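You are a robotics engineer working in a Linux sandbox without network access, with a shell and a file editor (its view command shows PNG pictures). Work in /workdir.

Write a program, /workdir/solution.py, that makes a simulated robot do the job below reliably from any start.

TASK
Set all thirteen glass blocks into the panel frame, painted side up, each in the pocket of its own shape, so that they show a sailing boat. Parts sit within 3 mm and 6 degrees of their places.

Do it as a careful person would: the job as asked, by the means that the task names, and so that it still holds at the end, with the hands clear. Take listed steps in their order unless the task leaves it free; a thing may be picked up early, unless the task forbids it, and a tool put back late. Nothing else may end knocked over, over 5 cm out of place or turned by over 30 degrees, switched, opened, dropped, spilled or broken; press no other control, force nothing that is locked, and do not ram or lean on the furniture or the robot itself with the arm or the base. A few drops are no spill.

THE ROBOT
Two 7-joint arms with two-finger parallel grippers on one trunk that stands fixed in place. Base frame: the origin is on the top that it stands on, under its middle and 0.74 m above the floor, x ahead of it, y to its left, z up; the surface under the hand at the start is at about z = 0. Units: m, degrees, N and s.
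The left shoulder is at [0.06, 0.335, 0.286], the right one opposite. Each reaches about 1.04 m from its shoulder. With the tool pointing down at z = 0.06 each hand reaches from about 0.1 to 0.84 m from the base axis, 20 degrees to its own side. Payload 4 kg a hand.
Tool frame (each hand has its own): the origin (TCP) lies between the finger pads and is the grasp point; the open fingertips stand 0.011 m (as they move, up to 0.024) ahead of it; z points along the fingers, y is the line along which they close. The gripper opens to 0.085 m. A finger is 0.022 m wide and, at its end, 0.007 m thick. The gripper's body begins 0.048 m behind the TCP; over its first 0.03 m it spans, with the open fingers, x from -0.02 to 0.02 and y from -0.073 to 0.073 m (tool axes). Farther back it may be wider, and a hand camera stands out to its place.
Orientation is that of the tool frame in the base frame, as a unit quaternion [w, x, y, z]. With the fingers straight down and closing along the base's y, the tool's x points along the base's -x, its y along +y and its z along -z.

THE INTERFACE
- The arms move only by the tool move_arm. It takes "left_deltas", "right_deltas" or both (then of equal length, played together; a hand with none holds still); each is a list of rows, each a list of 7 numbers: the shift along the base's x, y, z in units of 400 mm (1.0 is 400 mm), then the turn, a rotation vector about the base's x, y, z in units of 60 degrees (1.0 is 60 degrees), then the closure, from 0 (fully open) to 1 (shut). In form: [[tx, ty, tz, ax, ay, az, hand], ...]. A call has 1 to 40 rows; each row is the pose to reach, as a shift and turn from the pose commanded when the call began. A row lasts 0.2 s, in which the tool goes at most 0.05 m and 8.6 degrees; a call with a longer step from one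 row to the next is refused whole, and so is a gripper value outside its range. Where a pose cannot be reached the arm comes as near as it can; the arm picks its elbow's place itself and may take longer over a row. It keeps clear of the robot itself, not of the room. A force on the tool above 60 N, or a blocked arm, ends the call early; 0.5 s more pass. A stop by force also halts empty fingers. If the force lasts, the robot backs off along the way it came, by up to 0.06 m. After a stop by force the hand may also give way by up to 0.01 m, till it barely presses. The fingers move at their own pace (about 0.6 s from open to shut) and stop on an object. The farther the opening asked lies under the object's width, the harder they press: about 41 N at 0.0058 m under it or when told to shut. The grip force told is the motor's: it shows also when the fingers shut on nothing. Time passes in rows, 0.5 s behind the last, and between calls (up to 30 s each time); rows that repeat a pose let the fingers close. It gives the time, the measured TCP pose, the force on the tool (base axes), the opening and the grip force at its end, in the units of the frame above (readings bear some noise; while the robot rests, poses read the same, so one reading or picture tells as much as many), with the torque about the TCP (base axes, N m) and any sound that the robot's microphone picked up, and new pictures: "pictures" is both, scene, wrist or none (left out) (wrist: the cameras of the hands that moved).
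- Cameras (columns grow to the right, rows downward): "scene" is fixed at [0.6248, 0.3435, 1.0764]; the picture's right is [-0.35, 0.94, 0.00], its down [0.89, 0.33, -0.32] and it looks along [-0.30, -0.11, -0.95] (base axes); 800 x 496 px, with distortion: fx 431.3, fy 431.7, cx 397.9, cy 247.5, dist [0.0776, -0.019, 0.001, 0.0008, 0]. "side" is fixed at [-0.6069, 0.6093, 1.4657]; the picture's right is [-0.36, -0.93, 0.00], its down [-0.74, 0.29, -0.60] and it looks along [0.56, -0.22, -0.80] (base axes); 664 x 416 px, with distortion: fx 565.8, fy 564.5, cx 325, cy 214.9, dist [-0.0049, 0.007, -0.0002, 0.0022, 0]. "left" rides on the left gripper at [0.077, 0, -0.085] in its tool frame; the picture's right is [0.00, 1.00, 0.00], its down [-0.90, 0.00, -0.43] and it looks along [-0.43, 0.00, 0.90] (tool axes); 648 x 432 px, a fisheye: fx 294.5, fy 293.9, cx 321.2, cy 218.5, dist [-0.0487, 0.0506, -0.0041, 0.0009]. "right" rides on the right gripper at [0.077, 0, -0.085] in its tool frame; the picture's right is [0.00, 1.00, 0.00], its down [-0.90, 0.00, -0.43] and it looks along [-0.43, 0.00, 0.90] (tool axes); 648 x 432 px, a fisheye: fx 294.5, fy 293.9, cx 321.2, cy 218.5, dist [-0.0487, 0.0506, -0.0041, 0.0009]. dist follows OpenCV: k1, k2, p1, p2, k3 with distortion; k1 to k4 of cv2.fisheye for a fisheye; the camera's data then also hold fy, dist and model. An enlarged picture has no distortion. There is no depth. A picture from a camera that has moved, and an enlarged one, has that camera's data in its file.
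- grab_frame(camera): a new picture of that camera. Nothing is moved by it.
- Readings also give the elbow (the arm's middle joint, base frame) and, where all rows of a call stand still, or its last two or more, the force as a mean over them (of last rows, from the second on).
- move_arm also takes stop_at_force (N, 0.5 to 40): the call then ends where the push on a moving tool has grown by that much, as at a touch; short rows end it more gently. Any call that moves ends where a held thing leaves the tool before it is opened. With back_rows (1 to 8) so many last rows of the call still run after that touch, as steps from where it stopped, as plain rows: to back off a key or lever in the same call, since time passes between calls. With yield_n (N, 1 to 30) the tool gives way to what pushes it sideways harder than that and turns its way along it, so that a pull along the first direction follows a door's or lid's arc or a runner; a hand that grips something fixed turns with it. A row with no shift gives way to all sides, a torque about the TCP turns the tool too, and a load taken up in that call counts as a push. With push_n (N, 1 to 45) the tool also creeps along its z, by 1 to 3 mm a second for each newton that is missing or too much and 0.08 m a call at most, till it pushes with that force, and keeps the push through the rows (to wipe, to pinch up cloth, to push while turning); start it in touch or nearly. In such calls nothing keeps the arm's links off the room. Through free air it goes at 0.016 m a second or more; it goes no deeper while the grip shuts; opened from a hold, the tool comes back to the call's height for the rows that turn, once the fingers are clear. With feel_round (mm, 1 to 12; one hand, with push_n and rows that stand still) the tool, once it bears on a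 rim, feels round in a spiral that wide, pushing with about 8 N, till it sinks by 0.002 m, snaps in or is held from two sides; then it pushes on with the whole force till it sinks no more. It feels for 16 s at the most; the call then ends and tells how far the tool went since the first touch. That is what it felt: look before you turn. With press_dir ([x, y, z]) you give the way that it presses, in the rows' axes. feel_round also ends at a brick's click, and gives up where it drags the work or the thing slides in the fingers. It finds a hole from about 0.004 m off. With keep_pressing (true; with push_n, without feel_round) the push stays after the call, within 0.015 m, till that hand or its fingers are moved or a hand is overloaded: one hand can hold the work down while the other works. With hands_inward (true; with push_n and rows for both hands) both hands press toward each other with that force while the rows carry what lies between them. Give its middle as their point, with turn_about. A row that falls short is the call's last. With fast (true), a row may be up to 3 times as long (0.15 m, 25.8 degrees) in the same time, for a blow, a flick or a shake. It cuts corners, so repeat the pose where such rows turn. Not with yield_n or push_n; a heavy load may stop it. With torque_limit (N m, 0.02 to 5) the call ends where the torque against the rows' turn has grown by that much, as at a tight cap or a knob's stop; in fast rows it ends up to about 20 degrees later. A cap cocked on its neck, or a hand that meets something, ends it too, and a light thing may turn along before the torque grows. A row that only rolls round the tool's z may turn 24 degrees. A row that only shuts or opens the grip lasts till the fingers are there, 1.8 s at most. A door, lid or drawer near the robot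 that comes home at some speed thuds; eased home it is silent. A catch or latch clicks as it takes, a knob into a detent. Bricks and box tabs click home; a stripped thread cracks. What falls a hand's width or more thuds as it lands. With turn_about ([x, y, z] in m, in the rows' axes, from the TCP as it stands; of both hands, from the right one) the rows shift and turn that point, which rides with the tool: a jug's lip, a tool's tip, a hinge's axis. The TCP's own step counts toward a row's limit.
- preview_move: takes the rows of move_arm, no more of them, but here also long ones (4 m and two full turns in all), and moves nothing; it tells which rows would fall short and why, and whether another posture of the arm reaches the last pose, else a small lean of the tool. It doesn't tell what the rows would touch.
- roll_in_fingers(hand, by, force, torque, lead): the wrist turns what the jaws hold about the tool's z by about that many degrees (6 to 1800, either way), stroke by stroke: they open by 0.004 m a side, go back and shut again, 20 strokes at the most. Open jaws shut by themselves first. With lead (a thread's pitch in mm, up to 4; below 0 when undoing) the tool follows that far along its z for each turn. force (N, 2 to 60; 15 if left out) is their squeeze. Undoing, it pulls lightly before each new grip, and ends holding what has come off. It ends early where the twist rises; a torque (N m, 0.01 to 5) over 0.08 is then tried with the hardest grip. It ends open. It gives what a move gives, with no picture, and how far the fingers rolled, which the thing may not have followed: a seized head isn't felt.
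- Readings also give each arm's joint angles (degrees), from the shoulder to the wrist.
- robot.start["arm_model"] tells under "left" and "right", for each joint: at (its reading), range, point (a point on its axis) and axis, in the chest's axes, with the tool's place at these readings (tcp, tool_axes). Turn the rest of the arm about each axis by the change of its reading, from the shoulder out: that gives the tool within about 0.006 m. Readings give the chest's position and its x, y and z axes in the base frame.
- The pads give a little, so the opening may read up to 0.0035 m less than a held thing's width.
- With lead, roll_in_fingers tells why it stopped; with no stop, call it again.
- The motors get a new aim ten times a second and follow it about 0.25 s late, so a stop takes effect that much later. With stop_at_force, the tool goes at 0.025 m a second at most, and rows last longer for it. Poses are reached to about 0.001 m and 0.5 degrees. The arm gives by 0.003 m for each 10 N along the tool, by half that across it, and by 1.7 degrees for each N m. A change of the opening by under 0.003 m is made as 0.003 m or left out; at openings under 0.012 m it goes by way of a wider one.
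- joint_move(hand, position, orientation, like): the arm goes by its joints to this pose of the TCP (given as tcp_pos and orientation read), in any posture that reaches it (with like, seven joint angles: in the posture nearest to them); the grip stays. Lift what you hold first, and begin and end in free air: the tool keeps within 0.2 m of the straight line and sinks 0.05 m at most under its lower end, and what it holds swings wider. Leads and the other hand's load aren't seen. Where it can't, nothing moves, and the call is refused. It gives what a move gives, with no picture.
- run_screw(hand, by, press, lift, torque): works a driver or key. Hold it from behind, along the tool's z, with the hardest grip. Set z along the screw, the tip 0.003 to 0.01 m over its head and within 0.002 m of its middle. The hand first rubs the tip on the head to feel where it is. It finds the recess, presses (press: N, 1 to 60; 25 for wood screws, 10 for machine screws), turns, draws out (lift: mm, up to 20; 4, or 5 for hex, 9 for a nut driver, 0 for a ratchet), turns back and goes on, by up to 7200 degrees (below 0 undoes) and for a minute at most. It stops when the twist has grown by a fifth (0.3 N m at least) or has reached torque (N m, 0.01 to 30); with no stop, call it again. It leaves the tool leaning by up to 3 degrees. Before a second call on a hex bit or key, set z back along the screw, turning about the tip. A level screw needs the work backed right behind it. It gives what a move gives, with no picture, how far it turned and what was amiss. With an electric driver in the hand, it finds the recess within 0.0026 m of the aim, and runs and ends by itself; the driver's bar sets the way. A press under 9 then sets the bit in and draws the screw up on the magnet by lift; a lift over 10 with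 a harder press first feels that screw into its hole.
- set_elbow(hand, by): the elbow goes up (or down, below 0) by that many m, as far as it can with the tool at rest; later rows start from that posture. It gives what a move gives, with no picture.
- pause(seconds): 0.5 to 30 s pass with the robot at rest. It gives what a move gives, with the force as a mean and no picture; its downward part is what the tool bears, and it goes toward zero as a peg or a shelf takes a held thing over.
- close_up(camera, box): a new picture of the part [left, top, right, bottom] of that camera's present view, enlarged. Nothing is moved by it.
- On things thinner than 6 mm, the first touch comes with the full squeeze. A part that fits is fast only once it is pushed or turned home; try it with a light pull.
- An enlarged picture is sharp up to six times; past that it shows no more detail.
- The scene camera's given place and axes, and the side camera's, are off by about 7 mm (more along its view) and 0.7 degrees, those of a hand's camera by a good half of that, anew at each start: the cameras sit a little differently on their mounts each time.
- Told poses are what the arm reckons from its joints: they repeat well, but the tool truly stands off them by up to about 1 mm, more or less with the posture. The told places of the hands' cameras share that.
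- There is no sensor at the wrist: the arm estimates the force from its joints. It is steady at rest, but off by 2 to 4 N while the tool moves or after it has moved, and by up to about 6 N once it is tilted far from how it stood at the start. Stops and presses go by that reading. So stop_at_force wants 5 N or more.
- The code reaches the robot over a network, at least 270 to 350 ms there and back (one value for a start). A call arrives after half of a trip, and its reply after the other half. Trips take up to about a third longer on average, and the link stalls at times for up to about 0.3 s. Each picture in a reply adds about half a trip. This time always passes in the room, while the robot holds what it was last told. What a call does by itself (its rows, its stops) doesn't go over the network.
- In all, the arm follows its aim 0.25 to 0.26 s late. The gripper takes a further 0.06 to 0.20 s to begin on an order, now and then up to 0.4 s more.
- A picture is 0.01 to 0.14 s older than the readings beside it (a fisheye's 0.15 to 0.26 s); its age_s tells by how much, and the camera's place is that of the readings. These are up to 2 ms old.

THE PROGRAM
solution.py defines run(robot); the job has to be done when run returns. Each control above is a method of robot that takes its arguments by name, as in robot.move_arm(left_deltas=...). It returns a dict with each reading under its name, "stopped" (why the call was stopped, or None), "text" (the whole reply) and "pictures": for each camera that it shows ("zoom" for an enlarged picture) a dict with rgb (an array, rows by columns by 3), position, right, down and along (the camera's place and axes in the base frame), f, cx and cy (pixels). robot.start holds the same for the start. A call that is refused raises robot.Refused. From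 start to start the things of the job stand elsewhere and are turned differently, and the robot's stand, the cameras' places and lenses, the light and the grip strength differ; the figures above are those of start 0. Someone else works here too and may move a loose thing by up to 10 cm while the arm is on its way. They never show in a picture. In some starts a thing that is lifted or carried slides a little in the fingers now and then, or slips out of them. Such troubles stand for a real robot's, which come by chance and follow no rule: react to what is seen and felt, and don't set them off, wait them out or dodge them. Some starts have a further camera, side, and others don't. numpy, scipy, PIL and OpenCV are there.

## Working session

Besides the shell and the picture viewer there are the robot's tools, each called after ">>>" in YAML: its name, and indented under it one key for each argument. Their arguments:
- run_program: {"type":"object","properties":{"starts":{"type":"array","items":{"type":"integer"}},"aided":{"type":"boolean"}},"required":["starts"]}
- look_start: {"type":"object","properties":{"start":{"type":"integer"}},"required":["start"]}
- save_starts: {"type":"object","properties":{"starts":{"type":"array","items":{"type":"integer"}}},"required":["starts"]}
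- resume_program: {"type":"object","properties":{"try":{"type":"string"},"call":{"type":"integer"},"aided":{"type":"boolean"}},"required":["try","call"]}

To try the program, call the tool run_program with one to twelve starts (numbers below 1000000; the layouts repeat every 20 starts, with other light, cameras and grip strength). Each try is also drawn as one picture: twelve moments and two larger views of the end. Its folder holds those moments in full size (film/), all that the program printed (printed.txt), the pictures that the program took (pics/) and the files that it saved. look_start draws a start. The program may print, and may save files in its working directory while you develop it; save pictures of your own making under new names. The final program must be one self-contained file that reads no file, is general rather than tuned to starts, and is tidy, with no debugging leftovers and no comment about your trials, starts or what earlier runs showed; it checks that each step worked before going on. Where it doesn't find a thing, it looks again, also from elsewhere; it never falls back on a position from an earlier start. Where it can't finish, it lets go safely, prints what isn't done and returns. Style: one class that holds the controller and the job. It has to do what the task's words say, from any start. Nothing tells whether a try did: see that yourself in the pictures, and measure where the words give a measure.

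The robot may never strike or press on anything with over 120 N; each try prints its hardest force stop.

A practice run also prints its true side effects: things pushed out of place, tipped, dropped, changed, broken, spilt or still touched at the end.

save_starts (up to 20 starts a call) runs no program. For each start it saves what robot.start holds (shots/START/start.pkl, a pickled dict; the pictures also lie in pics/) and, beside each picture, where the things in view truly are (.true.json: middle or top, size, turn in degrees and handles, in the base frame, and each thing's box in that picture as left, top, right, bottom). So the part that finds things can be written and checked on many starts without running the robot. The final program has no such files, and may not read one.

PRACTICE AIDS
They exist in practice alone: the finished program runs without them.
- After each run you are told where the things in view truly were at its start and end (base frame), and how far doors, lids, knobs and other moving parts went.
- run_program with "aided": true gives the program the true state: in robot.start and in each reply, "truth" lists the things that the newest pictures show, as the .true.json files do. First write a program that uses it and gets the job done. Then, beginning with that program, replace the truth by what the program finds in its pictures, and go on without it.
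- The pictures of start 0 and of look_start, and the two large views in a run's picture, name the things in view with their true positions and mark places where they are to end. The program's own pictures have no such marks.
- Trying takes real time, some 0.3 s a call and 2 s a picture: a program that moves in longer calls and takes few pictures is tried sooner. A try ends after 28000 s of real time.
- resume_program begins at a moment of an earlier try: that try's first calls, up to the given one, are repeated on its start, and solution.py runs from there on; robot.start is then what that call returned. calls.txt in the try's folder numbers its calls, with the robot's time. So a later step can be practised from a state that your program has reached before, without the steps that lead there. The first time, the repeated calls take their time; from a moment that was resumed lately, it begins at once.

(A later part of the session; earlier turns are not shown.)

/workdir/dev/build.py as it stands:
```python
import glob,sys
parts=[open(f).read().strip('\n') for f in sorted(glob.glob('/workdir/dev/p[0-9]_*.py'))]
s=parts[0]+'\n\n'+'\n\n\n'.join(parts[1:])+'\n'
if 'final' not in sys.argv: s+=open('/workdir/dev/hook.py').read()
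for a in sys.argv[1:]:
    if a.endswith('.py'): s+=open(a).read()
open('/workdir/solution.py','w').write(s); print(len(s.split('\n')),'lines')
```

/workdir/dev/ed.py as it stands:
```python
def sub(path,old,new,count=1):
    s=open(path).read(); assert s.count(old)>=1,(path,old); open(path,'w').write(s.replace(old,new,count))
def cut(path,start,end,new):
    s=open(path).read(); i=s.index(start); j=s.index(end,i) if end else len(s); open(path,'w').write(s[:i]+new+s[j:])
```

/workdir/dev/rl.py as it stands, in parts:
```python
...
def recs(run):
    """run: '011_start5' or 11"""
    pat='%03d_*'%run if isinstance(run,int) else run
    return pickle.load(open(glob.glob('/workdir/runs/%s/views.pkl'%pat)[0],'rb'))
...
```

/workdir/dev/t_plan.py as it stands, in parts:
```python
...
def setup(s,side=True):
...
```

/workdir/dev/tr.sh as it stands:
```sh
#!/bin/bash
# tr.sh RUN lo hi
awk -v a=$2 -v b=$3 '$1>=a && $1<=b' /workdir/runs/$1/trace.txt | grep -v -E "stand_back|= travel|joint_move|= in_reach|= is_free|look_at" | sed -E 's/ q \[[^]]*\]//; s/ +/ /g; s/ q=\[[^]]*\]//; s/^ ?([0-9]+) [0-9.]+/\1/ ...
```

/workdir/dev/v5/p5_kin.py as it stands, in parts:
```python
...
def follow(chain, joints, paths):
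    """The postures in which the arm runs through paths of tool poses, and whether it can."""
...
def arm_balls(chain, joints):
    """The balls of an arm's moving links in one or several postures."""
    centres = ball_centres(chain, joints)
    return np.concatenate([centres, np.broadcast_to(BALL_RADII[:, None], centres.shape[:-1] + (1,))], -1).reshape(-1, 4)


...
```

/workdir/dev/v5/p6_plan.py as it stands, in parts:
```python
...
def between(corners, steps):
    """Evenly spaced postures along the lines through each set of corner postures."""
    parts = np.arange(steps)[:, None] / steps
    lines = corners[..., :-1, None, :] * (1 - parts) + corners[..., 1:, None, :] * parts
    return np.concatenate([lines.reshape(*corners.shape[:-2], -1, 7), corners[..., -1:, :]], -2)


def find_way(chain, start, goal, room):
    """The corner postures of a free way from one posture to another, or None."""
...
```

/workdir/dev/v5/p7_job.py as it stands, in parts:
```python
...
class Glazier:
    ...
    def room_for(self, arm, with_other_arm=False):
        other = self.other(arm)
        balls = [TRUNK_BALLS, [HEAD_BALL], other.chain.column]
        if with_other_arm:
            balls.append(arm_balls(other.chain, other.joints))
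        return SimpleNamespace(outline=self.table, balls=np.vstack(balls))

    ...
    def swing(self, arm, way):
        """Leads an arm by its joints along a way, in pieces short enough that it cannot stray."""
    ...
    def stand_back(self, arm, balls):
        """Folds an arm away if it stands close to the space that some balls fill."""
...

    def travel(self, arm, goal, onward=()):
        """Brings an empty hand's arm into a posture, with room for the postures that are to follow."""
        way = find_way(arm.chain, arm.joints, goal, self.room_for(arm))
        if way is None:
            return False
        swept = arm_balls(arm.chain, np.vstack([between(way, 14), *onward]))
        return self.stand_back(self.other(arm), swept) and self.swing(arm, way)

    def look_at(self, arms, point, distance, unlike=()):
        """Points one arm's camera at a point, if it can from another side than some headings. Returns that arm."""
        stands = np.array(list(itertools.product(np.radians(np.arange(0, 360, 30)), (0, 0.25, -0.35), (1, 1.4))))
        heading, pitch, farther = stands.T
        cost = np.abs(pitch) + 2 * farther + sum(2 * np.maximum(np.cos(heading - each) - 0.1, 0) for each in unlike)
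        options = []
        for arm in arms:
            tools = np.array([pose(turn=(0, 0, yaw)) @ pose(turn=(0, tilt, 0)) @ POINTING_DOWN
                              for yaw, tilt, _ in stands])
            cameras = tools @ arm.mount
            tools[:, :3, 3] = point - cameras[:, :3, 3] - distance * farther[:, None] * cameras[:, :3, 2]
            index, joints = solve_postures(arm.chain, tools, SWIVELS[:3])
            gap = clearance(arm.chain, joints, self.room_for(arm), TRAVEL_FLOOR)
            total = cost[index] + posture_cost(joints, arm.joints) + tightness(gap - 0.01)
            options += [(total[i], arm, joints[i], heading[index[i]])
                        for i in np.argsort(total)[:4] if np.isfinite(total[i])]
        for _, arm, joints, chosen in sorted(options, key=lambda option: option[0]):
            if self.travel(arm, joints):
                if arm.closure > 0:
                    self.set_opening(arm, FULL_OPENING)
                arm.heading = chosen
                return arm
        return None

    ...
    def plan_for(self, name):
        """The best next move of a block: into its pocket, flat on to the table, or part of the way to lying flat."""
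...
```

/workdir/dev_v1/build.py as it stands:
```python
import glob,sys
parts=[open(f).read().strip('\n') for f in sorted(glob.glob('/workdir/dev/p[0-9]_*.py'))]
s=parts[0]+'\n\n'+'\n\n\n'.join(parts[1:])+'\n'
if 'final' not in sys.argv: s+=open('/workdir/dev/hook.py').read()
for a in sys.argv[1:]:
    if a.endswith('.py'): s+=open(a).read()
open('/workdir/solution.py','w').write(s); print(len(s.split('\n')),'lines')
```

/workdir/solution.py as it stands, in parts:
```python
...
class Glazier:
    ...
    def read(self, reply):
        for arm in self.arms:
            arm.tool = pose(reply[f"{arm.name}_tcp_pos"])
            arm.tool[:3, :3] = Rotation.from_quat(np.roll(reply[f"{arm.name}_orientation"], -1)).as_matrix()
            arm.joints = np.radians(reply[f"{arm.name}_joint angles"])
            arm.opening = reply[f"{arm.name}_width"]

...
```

```bash
cd /workdir/dev; export OMP_NUM_THREADS=1; cat > /tmp/e.py <<'E'
from ed import *
cut('p7_job.py','    def travel(self, arm, goal, onward=()):','    def look_at(','''    def travel(self, arm, goal, onward=()):
        """Brings an empty hand's arm into a posture, with room for the postures that are to follow."""
        other = self.other(arm)
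        for _ in range(2):
            way = find_way(arm.chain, arm.joints, goal, self.room_for(arm))
            if way is None:
                return False
            if self.stand_back(other, arm_balls(arm.chain, np.vstack([between(way, 14), *onward]))):
                return self.swing(arm, way)
            # This arm may be what keeps the other one from getting out of the way.
            if not self.stand_back(arm, np.array([[*other.chain.shoulder, 0.45]])):
                break
        return False

''')
E
PYTHONPATH=. python3 /tmp/e.py; sed -n '/def travel/,/def look_at/p' p7_job.py; cat > t_trav.py <<'E'
from t_plan import *
from rl import *
R=recs('021_start139'); r=R[15]
print(r['call'],r['places'].keys())
g,T,_=setup(19)
g.table=r['table']; g.frame=r['frame']; g.places=dict(r['places']); g.seated=list(r['seated'])+['teal']
for a in g.arms: a.tool,a.joints,a.opening=r['arms'][a.name]; print(a.name,np.degrees(a.joints).round())
sb=g.stand_back
def f(arm,b):
    x=sb(arm,b); print('  sb',arm.name,x,np.degrees(arm.joints).round()); return x
g.stand_back=f
p=g.plan_for('blue'); print(p.arm.name,np.degrees(p.postures[1]).round())
t=time.time(); print(g.travel(p.arm,p.postures[1],p.postures),time.time()-t)
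E
python3 t_trav.py
```

```text
    def travel(self, arm, goal, onward=()):
        """Brings an empty hand's arm into a posture, with room for the postures that are to follow."""
        other = self.other(arm)
        for _ in range(2):
            way = find_way(arm.chain, arm.joints, goal, self.room_for(arm))
            if way is None:
                return False
            if self.stand_back(other, arm_balls(arm.chain, np.vstack([between(way, 14), *onward]))):
                return self.swing(arm, way)
            # This arm may be what keeps the other one from getting out of the way.
            if not self.stand_back(arm, np.array([[*other.chain.shoulder, 0.45]])):
                break
        return False

    def look_at(self, arms, point, distance, unlike=()):
51 dict_keys(['blue', 'aqua', 'red', 'green', 'left sky', 'white', 'orange', 'right sky', 'pale blue', 'cream', 'yellow'])
left [103. -10.  -2. 120.   0.  70. 106.]
right [ 58.  52. -12.  62.  14.  60. -25.]
right [81. 36. -0. 95.  0. 49. 39.]
  sb left False [103. -10.  -2. 120.   0.  70. 106.]
  sb right True [ 60. -15.   0.  30.   0.  20. -25.]
  sb left True [-15.   0.   0.  85.   0.  95. 106.]
True 2.3957388401031494
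```

```bash
cd /workdir/dev; mkdir -p v6; cp p[0-9]*.py v6/; python3 build.py; python3 -c "import ast;ast.parse(open('/workdir/solution.py').read())"; cat odd.sh
```

```text
1883 lines
#!/bin/bash
cd /workdir/dev
for r in $(ls ../runs | grep -E "^$1_"); do echo "== $r cal: $(grep solve_mount ../runs/$r/trace.txt | sed -E 's/.*, ([0-9]+\.[0-9]).*\].*/\1/' | tr '\n' ' ') $(grep -c -E 'REFUSED|Traceback|fall short' ../runs/$r/trace.txt | grep -v '^0')"; python3 story.py $r | grep -v -E "^[0-9]+ T [a-z ]+\[[-0-9,]+\] g[0-9]+ c[0-9.]+ (RELAY t0.0 flat flat| flat SEATED) $" | grep -v -E "^ *(check_panel)? *$" | cut -c1-260; done
```

>>> run_program:
  starts: [142,143,144,145,146,147,148,149,150,151,152,153]

```text
start 142: the program ran to its end; ended at 522 s after 247 calls; force stops 0; side effects: none; picture: runs/022_start142/film.png
truly, at the start (base frame, m): panel frame middle [0.32, -0.015, 0.008], turned -89.0 degrees; blue glass block middle [0.463, -0.191, 0.011], turned -67.0 degrees; teal glass block middle [0.025, 0.243, 0.011], turned -8.0 degrees; blue glass block middle [0.357, -0.251, 0.011], turned 2.0 degrees; teal glass block middle [0.393, 0.25, 0.011], turned 82.0 degrees; red glass block middle [0.572, 0.069, 0.011], turned 83.0 degrees; green glass block middle [0.536, -0.33, 0.011], turned -78.0 degrees; blue glass block middle [0.275, 0.305, 0.011], turned -18.0 degrees; white glass block middle [0.181, -0.266, 0.011], turned -112.0 degrees; orange glass block middle [0.216, 0.187, 0.011], turned -52.0 degrees; blue glass block middle [0.16, -0.144, 0.011], turned -117.0 degrees; blue glass block middle [0.485, -0.071, 0.011], turned -159.0 degrees; cream glass block middle [0.117, 0.085, 0.011], turned 93.0 degrees; yellow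 glass block middle [0.497, 0.261, 0.011], turned 142.0 degrees
truly, at the end (base frame, m): panel frame middle [0.32, -0.015, 0.008], turned -89.0 degrees; blue glass block middle [0.241, 0.052, 0.018], turned -89.0 degrees; teal glass block middle [0.243, -0.014, 0.018], turned -88.0 degrees; blue glass block middle [0.244, -0.083, 0.018], turned -89.0 degrees; teal glass block middle [0.285, 0.06, 0.018], turned -88.0 degrees; red glass block middle [0.287, -0.013, 0.018], turned -89.0 degrees; green glass block middle [0.288, -0.086, 0.018], turned -89.0 degrees; blue glass block middle [0.337, 0.061, 0.018], turned -89.0 degrees; white glass block middle [0.338, 0.015, 0.018], turned -89.0 degrees; orange glass block middle [0.339, -0.046, 0.018], turned -89.0 degrees; blue glass block middle [0.34, -0.089, 0.018], turned -89.0 degrees; blue glass block middle [0.393, 0.053, 0.018], turned -89.0 degrees; cream glass block middle [0.393, 0.003, 0.018], turned -89.0 degrees; yellow glass block middle [0.395, -0.071, 0.018], turned 91.0 degrees
All thirteen blocks sit in their pockets.
calls 247 views 58 robot time 522 real 605 cpu 15

start 143: the program ran to its end; ended at 526 s after 247 calls; force stops 0; side effects: none; picture: runs/022_start143/film.png
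truly, at the start (base frame, m): panel frame middle [0.31, 0.07, 0.008], turned -90.0 degrees; blue glass block middle [0.375, -0.2, 0.011], turned -78.0 degrees; teal glass block middle [0.105, -0.004, 0.011], turned 79.0 degrees; blue glass block middle [0.483, -0.225, 0.011], turned 51.0 degrees; teal glass block middle [0.54, 0.027, 0.011], turned -54.0 degrees; red glass block middle [0.548, 0.191, 0.011], turned -25.0 degrees; green glass block middle [0.16, -0.11, 0.011], turned -131.0 degrees; blue glass block middle [0.123, 0.091, 0.011], turned 20.0 degrees; white glass block middle [0.498, -0.082, 0.011], turned -138.0 degrees; orange glass block middle [0.42, 0.248, 0.011], turned 128.0 degrees; blue glass block middle [0.469, 0.043, 0.011], turned -3.0 degrees; blue glass block middle [0.241, -0.233, 0.011], turned 95.0 degrees; cream glass block middle [0.572, 0.309, 0.011], turned -164.0 degrees; yellow glass block middle [0.2, 0.308, 0.011], turned 105.0 degrees
truly, at the end (base frame, m): panel frame middle [0.31, 0.07, 0.008], turned -90.0 degrees; blue glass block middle [0.232, 0.138, 0.018], turned -90.0 degrees; teal glass block middle [0.231, 0.073, 0.018], turned -90.0 degrees; blue glass block middle [0.232, 0.003, 0.018], turned -90.0 degrees; teal glass block middle [0.276, 0.146, 0.018], turned -89.0 degrees; red glass block middle [0.276, 0.073, 0.018], turned -90.0 degrees; green glass block middle [0.276, -0.001, 0.018], turned -90.0 degrees; blue glass block middle [0.327, 0.146, 0.018], turned -90.0 degrees; white glass block middle [0.329, 0.1, 0.018], turned -90.0 degrees; orange glass block middle [0.328, 0.038, 0.018], turned -89.0 degrees; blue glass block middle [0.328, -0.005, 0.018], turned -90.0 degrees; blue glass block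 middle [0.383, 0.136, 0.018], turned -90.0 degrees; cream glass block middle [0.382, 0.085, 0.018], turned -90.0 degrees; yellow glass block middle [0.383, 0.013, 0.018], turned 90.0 degrees
The aqua block slipped out of the fingers.
All thirteen blocks sit in their pockets.
calls 247 views 60 robot time 526 real 636 cpu 17

start 144: the program ran to its end; ended at 449 s after 223 calls; force stops 0; side effects: none; picture: runs/022_start144/film.png
truly, at the start (base frame, m): panel frame middle [0.493, 0.015, 0.008], turned -97.0 degrees; blue glass block middle [0.494, -0.173, 0.011], turned -170.0 degrees; teal glass block middle [0.336, 0.28, 0.011], turned -60.0 degrees; blue glass block middle [0.316, -0.054, 0.011], turned -7.0 degrees; teal glass block middle [0.054, 0.141, 0.011], turned -117.0 degrees; red glass block middle [0.438, 0.252, 0.011], turned -107.0 degrees; green glass block middle [0.141, -0.034, 0.011], turned 98.0 degrees; blue glass block middle [0.299, 0.101, 0.011], turned 111.0 degrees; white glass block middle [0.141, -0.184, 0.011], turned 153.0 degrees; orange glass block middle [0.437, 0.361, 0.011], turned -37.0 degrees; blue glass block middle [0.184, 0.071, 0.011], turned 50.0 degrees; blue glass block middle [0.315, -0.174, 0.011], turned -32.0 degrees; cream glass block middle [0.523, 0.215, 0.011], turned 129.0 degrees; yellow glass block middle [0.209, 0.339, 0.011], turned -7.0 degrees
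truly, at the end (base frame, m): panel frame middle [0.493, 0.015, 0.008], turned -97.0 degrees; blue glass block middle [0.424, 0.093, 0.018], turned -97.0 degrees; teal glass block middle [0.415, 0.027, 0.018], turned -97.0 degrees; blue glass block middle [0.406, -0.042, 0.018], turned -98.0 degrees; teal glass block middle [0.468, 0.094, 0.018], turned -97.0 degrees; red glass block middle [0.459, 0.022, 0.018], turned -97.0 degrees; green glass block middle [0.449, -0.052, 0.018], turned -98.0 degrees; blue glass block middle [0.521, 0.088, 0.018], turned -97.0 degrees; white glass block middle [0.515, 0.041, 0.018], turned -97.0 degrees; orange glass block middle [0.507, -0.019, 0.018], turned -97.0 degrees; blue glass block middle [0.501, -0.063, 0.018], turned -98.0 degrees; blue glass block middle [0.574, 0.071, 0.018], turned -98.0 degrees; cream glass block middle [0.567, 0.02, 0.018], turned -98.0 degrees; yellow glass block middle [0.558, -0.051, 0.018], turned -98.0 degrees
All thirteen blocks sit in their pockets.
calls 223 views 54 robot time 449 real 546 cpu 10

start 145: the program ran to its end; ended at 638 s after 273 calls; force stops 0; side effects: none; picture: runs/022_start145/film.png
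truly, at the start (base frame, m): panel frame middle [0.206, -0.027, 0.008], turned -67.0 degrees; blue glass block middle [0.419, -0.215, 0.011], turned -48.0 degrees; teal glass block middle [0.323, 0.169, 0.011], turned -92.0 degrees; blue glass block middle [0.492, -0.279, 0.011], turned 89.0 degrees; teal glass block middle [0.468, 0.154, 0.011], turned -170.0 degrees; red glass block middle [0.476, -0.091, 0.011], turned 66.0 degrees; green glass block middle [0.167, -0.236, 0.011], turned -152.0 degrees; blue glass block middle [0.263, 0.319, 0.011], turned 89.0 degrees; white glass block middle [0.33, -0.35, 0.011], turned 125.0 degrees; orange glass block middle [0.068, 0.179, 0.011], turned -116.0 degrees; blue glass block middle [0.433, 0.064, 0.011], turned 156.0 degrees; blue glass block middle [0.585, -0.209, 0.011], turned 100.0 degrees; cream glass block middle [0.409, 0.231, 0.011], turned 42.0 degrees; yellow glass block middle [0.538, 0.297, 0.011], turned 81.0 degrees
truly, at the end (base frame, m): panel frame middle [0.206, -0.027, 0.008], turned -67.0 degrees; blue glass block middle [0.108, 0.006, 0.018], turned -67.0 degrees; teal glass block middle [0.133, -0.056, 0.018], turned -67.0 degrees; blue glass block middle [0.161, -0.12, 0.018], turned -67.0 degrees; teal glass block middle [0.145, 0.029, 0.018], turned -67.0 degrees; red glass block middle [0.174, -0.037, 0.018], turned -67.0 degrees; green glass block middle [0.202, -0.106, 0.018], turned -67.0 degrees; blue glass block middle [0.193, 0.049, 0.018], turned -67.0 degrees; white glass block middle [0.211, 0.006, 0.018], turned -67.0 degrees; orange glass block middle [0.235, -0.05, 0.018], turned -67.0 degrees; blue glass block middle [0.252, -0.09, 0.018], turned -67.0 degrees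; blue glass block middle [0.247, 0.062, 0.018], turned -67.0 degrees; cream glass block middle [0.267, 0.015, 0.018], turned -67.0 degrees; yellow glass block middle [0.295, -0.052, 0.018], turned 113.0 degrees
All thirteen blocks sit in their pockets.
calls 272 views 60 robot time 638 real 771 cpu 34

start 146: the program ran to its end; ended at 516 s after 257 calls; force stops 0; side effects: none; picture: runs/022_start146/film.png
truly, at the start (base frame, m): panel frame middle [0.401, -0.017, 0.008], turned 0.0 degrees; blue glass block middle [0.127, -0.149, 0.011], turned 73.0 degrees; teal glass block middle [0.163, -0.031, 0.011], turned 82.0 degrees; blue glass block middle [0.059, -0.23, 0.011], turned 7.0 degrees; teal glass block middle [0.485, 0.284, 0.011], turned -177.0 degrees; red glass block middle [0.317, 0.174, 0.011], turned 10.0 degrees; green glass block middle [0.39, -0.232, 0.011], turned -58.0 degrees; blue glass block middle [0.047, 0.217, 0.011], turned 18.0 degrees; white glass block middle [0.246, -0.228, 0.011], turned -45.0 degrees; orange glass block middle [0.138, 0.122, 0.011], turned -74.0 degrees; blue glass block middle [0.396, -0.325, 0.011], turned -127.0 degrees; blue glass block middle [0.258, -0.314, 0.011], turned -34.0 degrees; cream glass block middle [0.206, 0.148, 0.011], turned -62.0 degrees; yellow glass block middle [0.303, 0.331, 0.011], turned 25.0 degrees
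truly, at the end (base frame, m): panel frame middle [0.401, -0.017, 0.008], turned 0.0 degrees; blue glass block middle [0.334, -0.096, 0.018], turned 0.0 degrees; teal glass block middle [0.399, -0.095, 0.018], turned 0.0 degrees; blue glass block middle [0.469, -0.095, 0.018], turned 1.0 degrees; teal glass block middle [0.325, -0.051, 0.018], turned 0.0 degrees; red glass block middle [0.399, -0.051, 0.018], turned 0.0 degrees; green glass block middle [0.473, -0.051, 0.018], turned 1.0 degrees; blue glass block middle [0.326, 0.001, 0.018], turned 0.0 degrees; white glass block middle [0.371, 0.001, 0.018], turned 0.0 degrees; orange glass block middle [0.433, 0.002, 0.018], turned 0.0 degrees; blue glass block middle [0.476, 0.002, 0.018], turned 0.0 degrees; blue glass block middle [0.335, 0.056, 0.018], turned 0.0 degrees; cream glass block middle [0.386, 0.057, 0.018], turned 0.0 degrees; yellow glass block middle [0.457, 0.056, 0.018], turned 1.0 degrees
All thirteen blocks sit in their pockets.
calls 257 views 62 robot time 516 real 622 cpu 16

start 147: the program ran to its end; ended at 627 s after 278 calls; force stops 0; side effects: none; picture: runs/022_start147/film.png
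truly, at the start (base frame, m): panel frame middle [0.31, 0.07, 0.008], turned -90.0 degrees; blue glass block middle [0.369, -0.193, 0.011], turned 118.0 degrees; teal glass block middle [0.512, 0.314, 0.011], turned -142.0 degrees; blue glass block middle [0.135, -0.219, 0.011], turned 17.0 degrees; teal glass block middle [0.192, 0.403, 0.011], turned 69.0 degrees; red glass block middle [0.487, 0.117, 0.011], turned 46.0 degrees; green glass block middle [0.236, -0.132, 0.011], turned 173.0 degrees; blue glass block middle [0.279, 0.348, 0.011], turned 39.0 degrees; white glass block middle [0.547, -0.1, 0.011], turned 74.0 degrees; orange glass block middle [0.175, 0.231, 0.011], turned -156.0 degrees; blue glass block middle [0.04, -0.141, 0.011], turned 13.0 degrees; blue glass block middle [0.473, -0.036, 0.011], turned 71.0 degrees; cream glass block middle [0.306, 0.259, 0.011], turned 149.0 degrees; yellow glass block middle [0.107, 0.04, 0.011], turned 6.0 degrees
truly, at the end (base frame, m): panel frame middle [0.31, 0.07, 0.008], turned -90.0 degrees; blue glass block middle [0.231, 0.139, 0.018], turned -90.0 degrees; teal glass block middle [0.232, 0.073, 0.018], turned -91.0 degrees; blue glass block middle [0.232, 0.003, 0.018], turned -90.0 degrees; teal glass block middle [0.277, 0.146, 0.018], turned -90.0 degrees; red glass block middle [0.276, 0.073, 0.018], turned -90.0 degrees; green glass block middle [0.276, -0.002, 0.018], turned -90.0 degrees; blue glass block middle [0.328, 0.146, 0.018], turned -90.0 degrees; white glass block middle [0.328, 0.1, 0.018], turned -90.0 degrees; orange glass block middle [0.328, 0.039, 0.018], turned -90.0 degrees; blue glass block middle [0.328, -0.005, 0.018], turned -90.0 degrees; blue glass block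 middle [0.383, 0.136, 0.018], turned -90.0 degrees; cream glass block middle [0.382, 0.086, 0.018], turned -90.0 degrees; yellow glass block middle [0.383, 0.014, 0.018], turned -90.0 degrees
All thirteen blocks sit in their pockets.
calls 278 views 64 robot time 627 real 764 cpu 19

start 148: the program ran to its end; ended at 493 s after 230 calls; force stops 0; side effects: none; picture: runs/022_start148/film.png
truly, at the start (base frame, m): panel frame middle [0.323, -0.126, 0.008], turned -91.0 degrees; blue glass block middle [0.59, -0.084, 0.011], turned 72.0 degrees; teal glass block middle [0.171, 0.098, 0.011], turned -49.0 degrees; blue glass block middle [0.249, -0.302, 0.011], turned -81.0 degrees; teal glass block middle [0.17, -0.048, 0.011], turned -109.0 degrees; red glass block middle [0.396, 0.081, 0.011], turned 152.0 degrees; green glass block middle [0.118, -0.219, 0.011], turned 139.0 degrees; blue glass block middle [0.529, -0.205, 0.011], turned -115.0 degrees; white glass block middle [0.484, -0.323, 0.011], turned 113.0 degrees; orange glass block middle [0.323, 0.184, 0.011], turned -159.0 degrees; blue glass block middle [0.251, -0.393, 0.011], turned 74.0 degrees; blue glass block middle [0.34, -0.33, 0.011], turned -4.0 degrees; cream glass block middle [0.222, 0.226, 0.011], turned 25.0 degrees; yellow glass block middle [0.461, 0.193, 0.011], turned 20.0 degrees
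truly, at the end (base frame, m): panel frame middle [0.323, -0.126, 0.008], turned -91.0 degrees; blue glass block middle [0.245, -0.057, 0.018], turned -91.0 degrees; teal glass block middle [0.245, -0.122, 0.018], turned -91.0 degrees; blue glass block middle [0.244, -0.192, 0.018], turned -91.0 degrees; teal glass block middle [0.291, -0.05, 0.018], turned -91.0 degrees; red glass block middle [0.289, -0.123, 0.018], turned -91.0 degrees; green glass block middle [0.288, -0.198, 0.018], turned -91.0 degrees; blue glass block middle [0.343, -0.052, 0.018], turned -91.0 degrees; white glass block middle [0.341, -0.097, 0.018], turned -91.0 degrees; orange glass block middle [0.34, -0.158, 0.018], turned -90.0 degrees; blue glass block middle [0.34, -0.203, 0.018], turned -91.0 degrees; blue glass block middle [0.397, -0.061, 0.018], turned -91.0 degrees; cream glass block middle [0.396, -0.112, 0.018], turned -91.0 degrees; yellow glass block middle [0.396, -0.185, 0.018], turned 89.0 degrees
All thirteen blocks sit in their pockets.
calls 230 views 55 robot time 493 real 603 cpu 14

start 149: the program ran to its end; ended at 515 s after 231 calls; force stops 0; side effects: none; picture: runs/022_start149/film.png
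truly, at the start (base frame, m): panel frame middle [0.375, 0.29, 0.008], turned -135.0 degrees; blue glass block middle [0.184, 0.188, 0.011], turned -64.0 degrees; teal glass block middle [0.604, 0.463, 0.011], turned 70.0 degrees; blue glass block middle [0.274, 0.423, 0.011], turned -154.0 degrees; teal glass block middle [0.615, 0.15, 0.011], turned -52.0 degrees; red glass block middle [0.648, 0.21, 0.011], turned 124.0 degrees; green glass block middle [0.206, 0.091, 0.011], turned 147.0 degrees; blue glass block middle [0.525, 0.397, 0.011], turned 36.0 degrees; white glass block middle [0.366, -0.073, 0.011], turned 13.0 degrees; orange glass block middle [0.604, 0.312, 0.011], turned -90.0 degrees; blue glass block middle [0.527, 0.091, 0.011], turned -39.0 degrees; blue glass block middle [0.291, 0.138, 0.011], turned -16.0 degrees; cream glass block middle [0.517, 0.199, 0.011], turned 95.0 degrees; yellow glass block middle [0.473, 0.524, 0.011], turned 176.0 degrees
truly, at the end (base frame, m): panel frame middle [0.375, 0.29, 0.008], turned -135.0 degrees; blue glass block middle [0.368, 0.394, 0.018], turned -135.0 degrees; teal glass block middle [0.322, 0.348, 0.018], turned -135.0 degrees; blue glass block middle [0.272, 0.298, 0.018], turned -135.0 degrees; teal glass block middle [0.403, 0.367, 0.018], turned -135.0 degrees; red glass block middle [0.353, 0.316, 0.018], turned -135.0 degrees; green glass block middle [0.301, 0.264, 0.018], turned -135.0 degrees; blue glass block middle [0.441, 0.33, 0.018], turned -135.0 degrees; white glass block middle [0.409, 0.298, 0.018], turned -135.0 degrees; orange glass block middle [0.366, 0.254, 0.018], turned -135.0 degrees; blue glass block middle [0.335, 0.224, 0.018], turned -135.0 degrees; blue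 glass block middle [0.474, 0.285, 0.018], turned -135.0 degrees; cream glass block middle [0.437, 0.25, 0.018], turned -135.0 degrees; yellow glass block middle [0.386, 0.198, 0.018], turned -135.0 degrees
All thirteen blocks sit in their pockets.
calls 231 views 56 robot time 515 real 645 cpu 15

start 150: the program ran to its end; ended at 472 s after 227 calls; force stops 0; side effects: none; picture: runs/022_start150/film.png
truly, at the start (base frame, m): panel frame middle [0.426, 0.277, 0.008], turned -129.0 degrees; blue glass block middle [0.414, -0.015, 0.011], turned -113.0 degrees; teal glass block middle [0.402, 0.48, 0.011], turned 44.0 degrees; blue glass block middle [0.315, 0.111, 0.011], turned -120.0 degrees; teal glass block middle [0.648, 0.213, 0.011], turned 4.0 degrees; red glass block middle [0.506, 0.066, 0.011], turned -150.0 degrees; green glass block middle [0.186, 0.04, 0.011], turned -39.0 degrees; blue glass block middle [0.252, 0.35, 0.011], turned 47.0 degrees; white glass block middle [0.267, -0.002, 0.011], turned -98.0 degrees; orange glass block middle [0.521, 0.601, 0.011], turned -147.0 degrees; blue glass block middle [0.115, 0.237, 0.011], turned -61.0 degrees; blue glass block middle [0.248, 0.2, 0.011], turned -136.0 degrees; cream glass block middle [0.495, 0.468, 0.011], turned -113.0 degrees; yellow glass block middle [0.741, 0.296, 0.011], turned -147.0 degrees
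truly, at the end (base frame, m): panel frame middle [0.426, 0.277, 0.008], turned -129.0 degrees; blue glass block middle [0.408, 0.379, 0.018], turned -129.0 degrees; teal glass block middle [0.367, 0.327, 0.018], turned -129.0 degrees; blue glass block middle [0.324, 0.273, 0.018], turned -129.0 degrees; teal glass block middle [0.447, 0.357, 0.018], turned -128.0 degrees; red glass block middle [0.402, 0.3, 0.018], turned -129.0 degrees; green glass block middle [0.355, 0.241, 0.018], turned -129.0 degrees; blue glass block middle [0.487, 0.324, 0.018], turned -128.0 degrees; white glass block middle [0.459, 0.289, 0.018], turned -129.0 degrees; orange glass block middle [0.42, 0.24, 0.018], turned -129.0 degrees; blue glass block middle [0.393, 0.206, 0.018], turned -129.0 degrees; blue glass block middle [0.525, 0.283, 0.018], turned -128.0 degrees; cream glass block middle [0.493, 0.244, 0.018], turned -129.0 degrees; yellow glass block middle [0.448, 0.187, 0.018], turned -129.0 degrees
All thirteen blocks sit in their pockets.
calls 227 views 55 robot time 471 real 572 cpu 14

start 151: the program ran to its end; ended at 531 s after 245 calls; force stops 0; side effects: none; picture: runs/022_start151/film.png
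truly, at the start (base frame, m): panel frame middle [0.31, -0.03, 0.008], turned -90.0 degrees; blue glass block middle [0.522, -0.365, 0.011], turned 146.0 degrees; teal glass block middle [0.453, 0.231, 0.011], turned 134.0 degrees; blue glass block middle [0.343, -0.22, 0.011], turned -56.0 degrees; teal glass block middle [0.575, 0.102, 0.011], turned -121.0 degrees; red glass block middle [0.316, 0.412, 0.011], turned 141.0 degrees; green glass block middle [0.132, -0.068, 0.011], turned 41.0 degrees; blue glass block middle [0.048, 0.236, 0.011], turned -106.0 degrees; white glass block middle [0.421, -0.216, 0.011], turned 67.0 degrees; orange glass block middle [0.129, 0.06, 0.011], turned -18.0 degrees; blue glass block middle [0.027, -0.244, 0.011], turned 3.0 degrees; blue glass block middle [0.522, 0.003, 0.011], turned -45.0 degrees; cream glass block middle [0.244, 0.243, 0.011], turned -10.0 degrees; yellow glass block middle [0.297, 0.152, 0.011], turned 42.0 degrees
truly, at the end (base frame, m): panel frame middle [0.31, -0.03, 0.008], turned -90.0 degrees; blue glass block middle [0.232, 0.039, 0.018], turned -90.0 degrees; teal glass block middle [0.232, -0.028, 0.018], turned -90.0 degrees; blue glass block middle [0.232, -0.097, 0.018], turned -90.0 degrees; teal glass block middle [0.276, 0.045, 0.018], turned -90.0 degrees; red glass block middle [0.276, -0.028, 0.018], turned -90.0 degrees; green glass block middle [0.276, -0.101, 0.018], turned -90.0 degrees; blue glass block middle [0.328, 0.046, 0.018], turned -90.0 degrees; white glass block middle [0.328, 0.0, 0.018], turned -90.0 degrees; orange glass block middle [0.329, -0.061, 0.018], turned -90.0 degrees; blue glass block middle [0.328, -0.106, 0.018], turned -90.0 degrees; blue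 glass block middle [0.383, 0.036, 0.018], turned -90.0 degrees; cream glass block middle [0.383, -0.014, 0.018], turned -90.0 degrees; yellow glass block middle [0.383, -0.087, 0.018], turned 90.0 degrees
All thirteen blocks sit in their pockets.
calls 245 views 58 robot time 531 real 637 cpu 18

start 152: the program ran to its end; ended at 493 s after 229 calls; force stops 0; side effects: none; picture: runs/022_start152/film.png
truly, at the start (base frame, m): panel frame middle [0.382, 0.287, 0.008], turned -138.0 degrees; blue glass block middle [0.363, -0.121, 0.011], turned -109.0 degrees; teal glass block middle [0.471, 0.445, 0.011], turned 132.0 degrees; blue glass block middle [0.105, 0.228, 0.011], turned -135.0 degrees; teal glass block middle [0.652, 0.472, 0.011], turned -39.0 degrees; red glass block middle [0.681, 0.254, 0.011], turned 63.0 degrees; green glass block middle [0.195, 0.036, 0.011], turned -67.0 degrees; blue glass block middle [0.592, 0.187, 0.011], turned 164.0 degrees; white glass block middle [0.465, 0.045, 0.011], turned -102.0 degrees; orange glass block middle [0.49, 0.534, 0.011], turned 44.0 degrees; blue glass block middle [0.495, 0.128, 0.011], turned 144.0 degrees; blue glass block middle [0.216, 0.133, 0.011], turned -85.0 degrees; cream glass block middle [0.573, 0.379, 0.011], turned 106.0 degrees; yellow glass block middle [0.731, 0.542, 0.011], turned 4.0 degrees
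truly, at the end (base frame, m): panel frame middle [0.382, 0.287, 0.008], turned -138.0 degrees; blue glass block middle [0.381, 0.391, 0.018], turned -137.0 degrees; teal glass block middle [0.332, 0.346, 0.018], turned -138.0 degrees; blue glass block middle [0.279, 0.3, 0.018], turned -138.0 degrees; teal glass block middle [0.415, 0.363, 0.018], turned -138.0 degrees; red glass block middle [0.361, 0.314, 0.018], turned -138.0 degrees; green glass block middle [0.306, 0.265, 0.018], turned -138.0 degrees; blue glass block middle [0.449, 0.324, 0.018], turned -139.0 degrees; white glass block middle [0.416, 0.294, 0.018], turned -138.0 degrees; orange glass block middle [0.37, 0.252, 0.018], turned -138.0 degrees; blue glass block middle [0.338, 0.223, 0.018], turned -138.0 degrees; blue glass block middle [0.479, 0.277, 0.018], turned -138.0 degrees; cream glass block middle [0.442, 0.243, 0.018], turned -138.0 degrees; yellow glass block middle [0.387, 0.195, 0.018], turned 42.0 degrees
All thirteen blocks sit in their pockets.
calls 229 views 59 robot time 493 real 589 cpu 16

start 153: the program ran to its end; ended at 443 s after 219 calls; force stops 0; side effects: none; picture: runs/022_start153/film.png
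truly, at the start (base frame, m): panel frame middle [0.35, 0.096, 0.008], turned -136.0 degrees; blue glass block middle [0.085, -0.083, 0.011], turned -49.0 degrees; teal glass block middle [0.158, 0.17, 0.011], turned 106.0 degrees; blue glass block middle [0.137, 0.058, 0.011], turned -176.0 degrees; teal glass block middle [0.688, 0.053, 0.011], turned 180.0 degrees; red glass block middle [0.705, 0.255, 0.011], turned 147.0 degrees; green glass block middle [0.288, -0.265, 0.011], turned 165.0 degrees; blue glass block middle [0.491, 0.374, 0.011], turned -56.0 degrees; white glass block middle [0.312, -0.125, 0.011], turned -157.0 degrees; orange glass block middle [0.545, 0.054, 0.011], turned 151.0 degrees; blue glass block middle [0.203, -0.058, 0.011], turned -39.0 degrees; blue glass block middle [0.369, -0.21, 0.011], turned 48.0 degrees; cream glass block middle [0.541, 0.213, 0.011], turned -71.0 degrees; yellow glass block middle [0.363, 0.432, 0.011], turned -115.0 degrees
truly, at the end (base frame, m): panel frame middle [0.35, 0.096, 0.008], turned -136.0 degrees; blue glass block middle [0.345, 0.2, 0.018], turned -136.0 degrees; teal glass block middle [0.298, 0.154, 0.018], turned -136.0 degrees; blue glass block middle [0.248, 0.106, 0.018], turned -136.0 degrees; teal glass block middle [0.381, 0.172, 0.018], turned -136.0 degrees; red glass block middle [0.327, 0.122, 0.018], turned -136.0 degrees; green glass block middle [0.274, 0.07, 0.018], turned -136.0 degrees; blue glass block middle [0.417, 0.136, 0.018], turned -136.0 degrees; white glass block middle [0.383, 0.103, 0.018], turned -136.0 degrees; orange glass block middle [0.339, 0.061, 0.018], turned -136.0 degrees; blue glass block middle [0.308, 0.031, 0.018], turned -136.0 degrees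; blue glass block middle [0.448, 0.09, 0.018], turned -136.0 degrees; cream glass block middle [0.411, 0.054, 0.018], turned -136.0 degrees; yellow glass block middle [0.359, 0.004, 0.018], turned -136.0 degrees
All thirteen blocks sit in their pockets.
calls 219 views 56 robot time 443 real 578 cpu 12
```

```bash
cd /workdir/dev; ./odd.sh 022
```

```text
== 022_start142 cal: 1.9 1.7  
30 T teal r[5,0,-20,0] g019 c9.75 RELAY t0.0 flat STOP@39 flat 
 check_panel look(navy) SEATED 
== 022_start143 cal: 0.7 0.7  
44 T teal r[0,0,24,0] g023 c1.94  flat again@17 SEATED 
181 T aqua r[0,180,0,0] g046 c0.34  flat SLIP look(aqua) flat 
== 022_start144 cal: 1.7 1.5  
== 022_start145 cal: 0.6 0.8  1
17 T navy r[0,180,0,0] g043 c7.31 RELAY t0.0 flat STOP@26 flat 
29 T navy l[0,0,48,0] g016 c4.97  flat look(navy) SEATED 
106 T white l[0,0,8,0] g044 c0.95  !travel 
210 T aqua r[0,0,16,0] g016 c4.30  flat again@46 SEATED 
245 T green l[0,0,-8,0] g030 c1.64  flat again@53 SEATED 
== 022_start146 cal: 0.4 0.7  
15 T navy l[0,0,0,0] g039 c0.36  flat !take flat 
28 T navy l[0,180,-8,0] g028 c1.07  flat look(navy) SEATED 
 check_panel look(blue) SEATED 
== 022_start147 cal: 0.8 0.8  
91 T orange r[0,0,0,0] g041 c0.25  flat !take look(orange) flat 
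 check_panel look(navy) SEATED 
== 022_start148 cal: 1.6 1.3  
17 T navy l[0,180,0,0] g032 c0.64  flat again@12 SEATED 
== 022_start149 cal: 0.9 1.3  
 check_panel look(navy) SEATED 
== 022_start150 cal: 0.9 1.6  
45 T blue r[0,0,0,0] g052 c0.26  flat again@18 SEATED 
== 022_start151 cal: 2.5 0.9  
== 022_start152 cal: 1.5 1.7  
44 T blue r[2,180,30,0] g031 c5.73 RELAY t0.0 flat 
 check_panel look(blue) SEATED look(green) SEATED 
== 022_start153 cal: 0.6 1.6  
 check_panel look(blue) SEATED 
```

```bash
cd /workdir/dev; awk '$1>=105 && $1<=110' ../runs/022_start145/trace.txt | grep -v "paint\|fit_" | cut -c1-330 | head -24; echo; ./tr.sh 022_start146 15 27 200 | grep -v "paint\|fit_"; echo; ./tr.sh 022_start142 34 42 200 | grep -v "paint\|fit_"
```

```text
105  272.2       move_arm right 6 [0.1891, 0.0552, 0.1207] w 0.0499 F [-0.6, -0.6, -0.4] g 0.0 q [86.7, 27.8, 21.5, 110.7, -14.4, 44.0, -124.5]  
105  272.2       verify right left sky <191.4 52.1 29.0 y-67.1 t0.1> 0.0400
106  272.2         view 25 right zoom
106  272.2         note left sky <190.7 51.5 29.1 y-67.1 t0.3> SEATED (array([ 0.04, -0.58, -0.1 ]), array([-0.03, -0.18, -0.02]))
106  272.2       = verify -> True 
106  272.2   = insert -> True 
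106  272.2 = direct_plan white -> plan(left kind=[0, 0.0, 8.0, 0.0] gcost=0.35 turn=168 b=0 l=0 gap=0.044 cost=0.95 q=[70.0, 60.0, -0.0, 43.0, 2.0, 68.0, -15.0] goal=<212.4 1.6 29.3 y-67.1 t0.1>) (0.5s)
106  272.2 transfer white plan(left kind=[0, 0.0, 8.0, 0.0] gcost=0.35 turn=168 b=0 l=0 gap=0.044 cost=0.95 q=[70.0, 60.0, -0.0, 43.0, 2.0, 68.0, -15.0] goal=<212.4 1.6 29.3 y-67.1 t0.1>)
107  276.1       joint_move right  [0.1806, 0.3259, 0.6067] w 0.0499 F [0.5, -2.4, -0.1] g 0.1 q [92.3, 10.0, 15.6, 73.7, -5.1, 31.6, -120.7] dq 2.3 dx 3 
108  278.6       joint_move right  [0.0733, 0.2358, 0.8859] w 0.0499 F [3.3, -2.4, 0.7] g 0.1 q [95.1, -1.3, 7.4, 58.5, -3.3, 31.1, -120.8] dq 2.3 dx 1 
109  280.9       joint_move right  [0.0202, -0.1855, 1.2487] w 0.0499 F [3.0, -2.8, 2.0] g 0.1 q [101.5, -15.1, 0.7, 30.3, -7.5, 19.9, -120.6] dq 7.5 dx 6 
109  280.9     = stand_back right -> True 
110  286.1     joint_move left  [0.2852, -0.3693, 0.7597] w 0.0339 F [-3.1, 0.6, -3.4] g 0.1 q [71.8, 22.5, -0.8, 37.7, 1.0, 43.2, 64.3] dq 0.9 dx 2 
110  286.1     REFUSED joint_move it found no way there; nothing moved {'hand': 'left', 'position': [0.3169850949527738, -0.3351253273509608, 0.11148879302980963], 'like': [69.59931785874396, 60.48710550906315, -0.150415655485683, 43.32180530945385, 2.302786998499643, 68.46533285049253, -15.354567528714957], 'orientation': [0.03
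110  286.1   = travel left -> False 
110  286.1 = direct_plan white -> plan(left kind=[0, 180.0, -8.0, 0.0] gcost=0.56 turn=168 b=0 l=0 gap=0.032 cost=1.12 q=[63.0, 62.0, -20.0, 43.0, 22.0, 70.0, 157.0] goal=<212.4 1.6 29.3 y-67.1 t0.1>) (0.6s)
110  286.1 transfer white plan(left kind=[0, 180.0, -8.0, 0.0] gcost=0.56 turn=168 b=0 l=0 gap=0.032 cost=1.12 q=[63.0, 62.0, -20.0, 43.0, 22.0, 70.0, 157.0] goal=<212.4 1.6 29.3 y-67.1 t0.1>)
110  286.1     = stand_back right -> True 

15 view 9 right zoom
15 = solve_mount <404.3 -18.9 15.0 y0.5 t0.0> -> [<-2.9 1.4 2.7 y0.2 t0.2>, <401.0 -16.3 15.0 y0.3 t0.0>, 0.7828] 
15 = calibrate -> True 
15 = direct_plan navy -> plan(left kind=[0, 0.0, 0.0, 0.0] gcost=0.00 turn=-75 b=0 l=0 gap=0.039 cost=0.36 goal=<329.6 -94.7 29.0 y0.3 t0.0>) 
15 transfer navy plan(left kind=[0, 0.0, 0.0, 0.0] gcost=0.00 turn=-75 b=0 l=0 gap=0.039 cost=0.36 goal=<329.6 -94.7 29.0 y0.3 t0.0>)
20 verify left navy <126.0 -150.0 22.0 y75.0 t0.0> 0.0300
21 view 10 left zoom
21 note navy <126.4 -150.9 22.1 y72.9 t0.1> 
21 = verify -> True 
22 take left <126.4 -150.9 22.0 y72.9 t0.0> ns
23 move_arm left 4 [0.1266, -0.1524, 0.0682] w 0.0433 F [-2.0, 1.1, 0.3] g 0.0 
24 move_arm left 3 [0.1257, -0.1527, 0.0343] w 0.0433 F [-1.6, 0.8, 2.5] g 0.1 
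25 move_arm left 3 [0.1257, -0.1527, 0.0344] w 0.0132 F [-1.6, 0.8, 2.5] g 0.1 
26 move_arm left 3 [0.1257, -0.1527, 0.0344] w 0.0433 F [-1.6, 0.8, 2.6] g 0.0 
27 move_arm left 6 [0.1256, -0.1524, 0.1132] w 0.0433 F [-0.5, 0.3, -0.6] g 0.1 
27 = take -> False 
27 verify left navy <126.4 -150.9 22.0 y72.9 t0.0> 0.0800

34 take right <24.5 243.4 22.0 y-7.7 t0.0> ns
35 move_arm right 4 [0.0228, 0.2257, 0.0664] w 0.0845 F [0.3, -0.6, -1.7] g 0.0 
36 move_arm right 3 [0.0232, 0.2354, 0.0328] w 0.0845 F [1.9, 1.3, 0.9] g 0.1 
37 move_arm right 3 [0.0234, 0.2357, 0.0337] w 0.0685 F [0.9, -0.8, 3.2] g 35.7 
37 = take -> True 
38 move_arm right 23 [0.1141, 0.1521, 0.0754] w 0.0685 F [-0.3, 1.6, -0.3] g 35.4 
38 set_down right teal <115.3 162.0 32.1 y82.5 t160.0> <116.0 170.0 22.0 y-7.5 t0.0>
39 move_arm right 4 [0.1148, 0.1629, 0.0338] w 0.0685 F [2.0, -0.7, -0.1] g 36.3 STOP stopped in row 4 (right hand): the force on the tool changed by as much as was asked; the commanded pose now lies 
39 let_go right teal <116.0 170.0 22.0 y-7.5 t0.0>
40 move_arm right 3 [0.1148, 0.1629, 0.0337] w 0.0739 F [2.1, -0.5, -0.6] g 0.1 
41 move_arm right 6 [0.1116, 0.1369, 0.1139] w 0.0739 F [-0.5, 0.2, -2.2] g 0.1 
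41 verify right teal <116.0 170.0 22.0 y-7.5 t0.0> 0.0400
42 view 14 right zoom
42 note teal <116.3 170.8 20.8 y-7.5 t0.2> 
42 = verify -> True 
42 = direct_plan teal -> plan(right kind=[0, 0.0, 0.0, 0.0] gcost=0.00 turn=-81 b=0 l=0 gap=0.036 cost=0.27 goal=<241.9 -14.3 28.8 y-88.6 t0.1>) 
42 transfer teal plan(right kind=[0, 0.0, 0.0, 0.0] gcost=0.00 turn=-81 b=0 l=0 gap=0.036 cost=0.27 goal=<241.9 -14.3 28.8 y-88.6 t0.1>)
```

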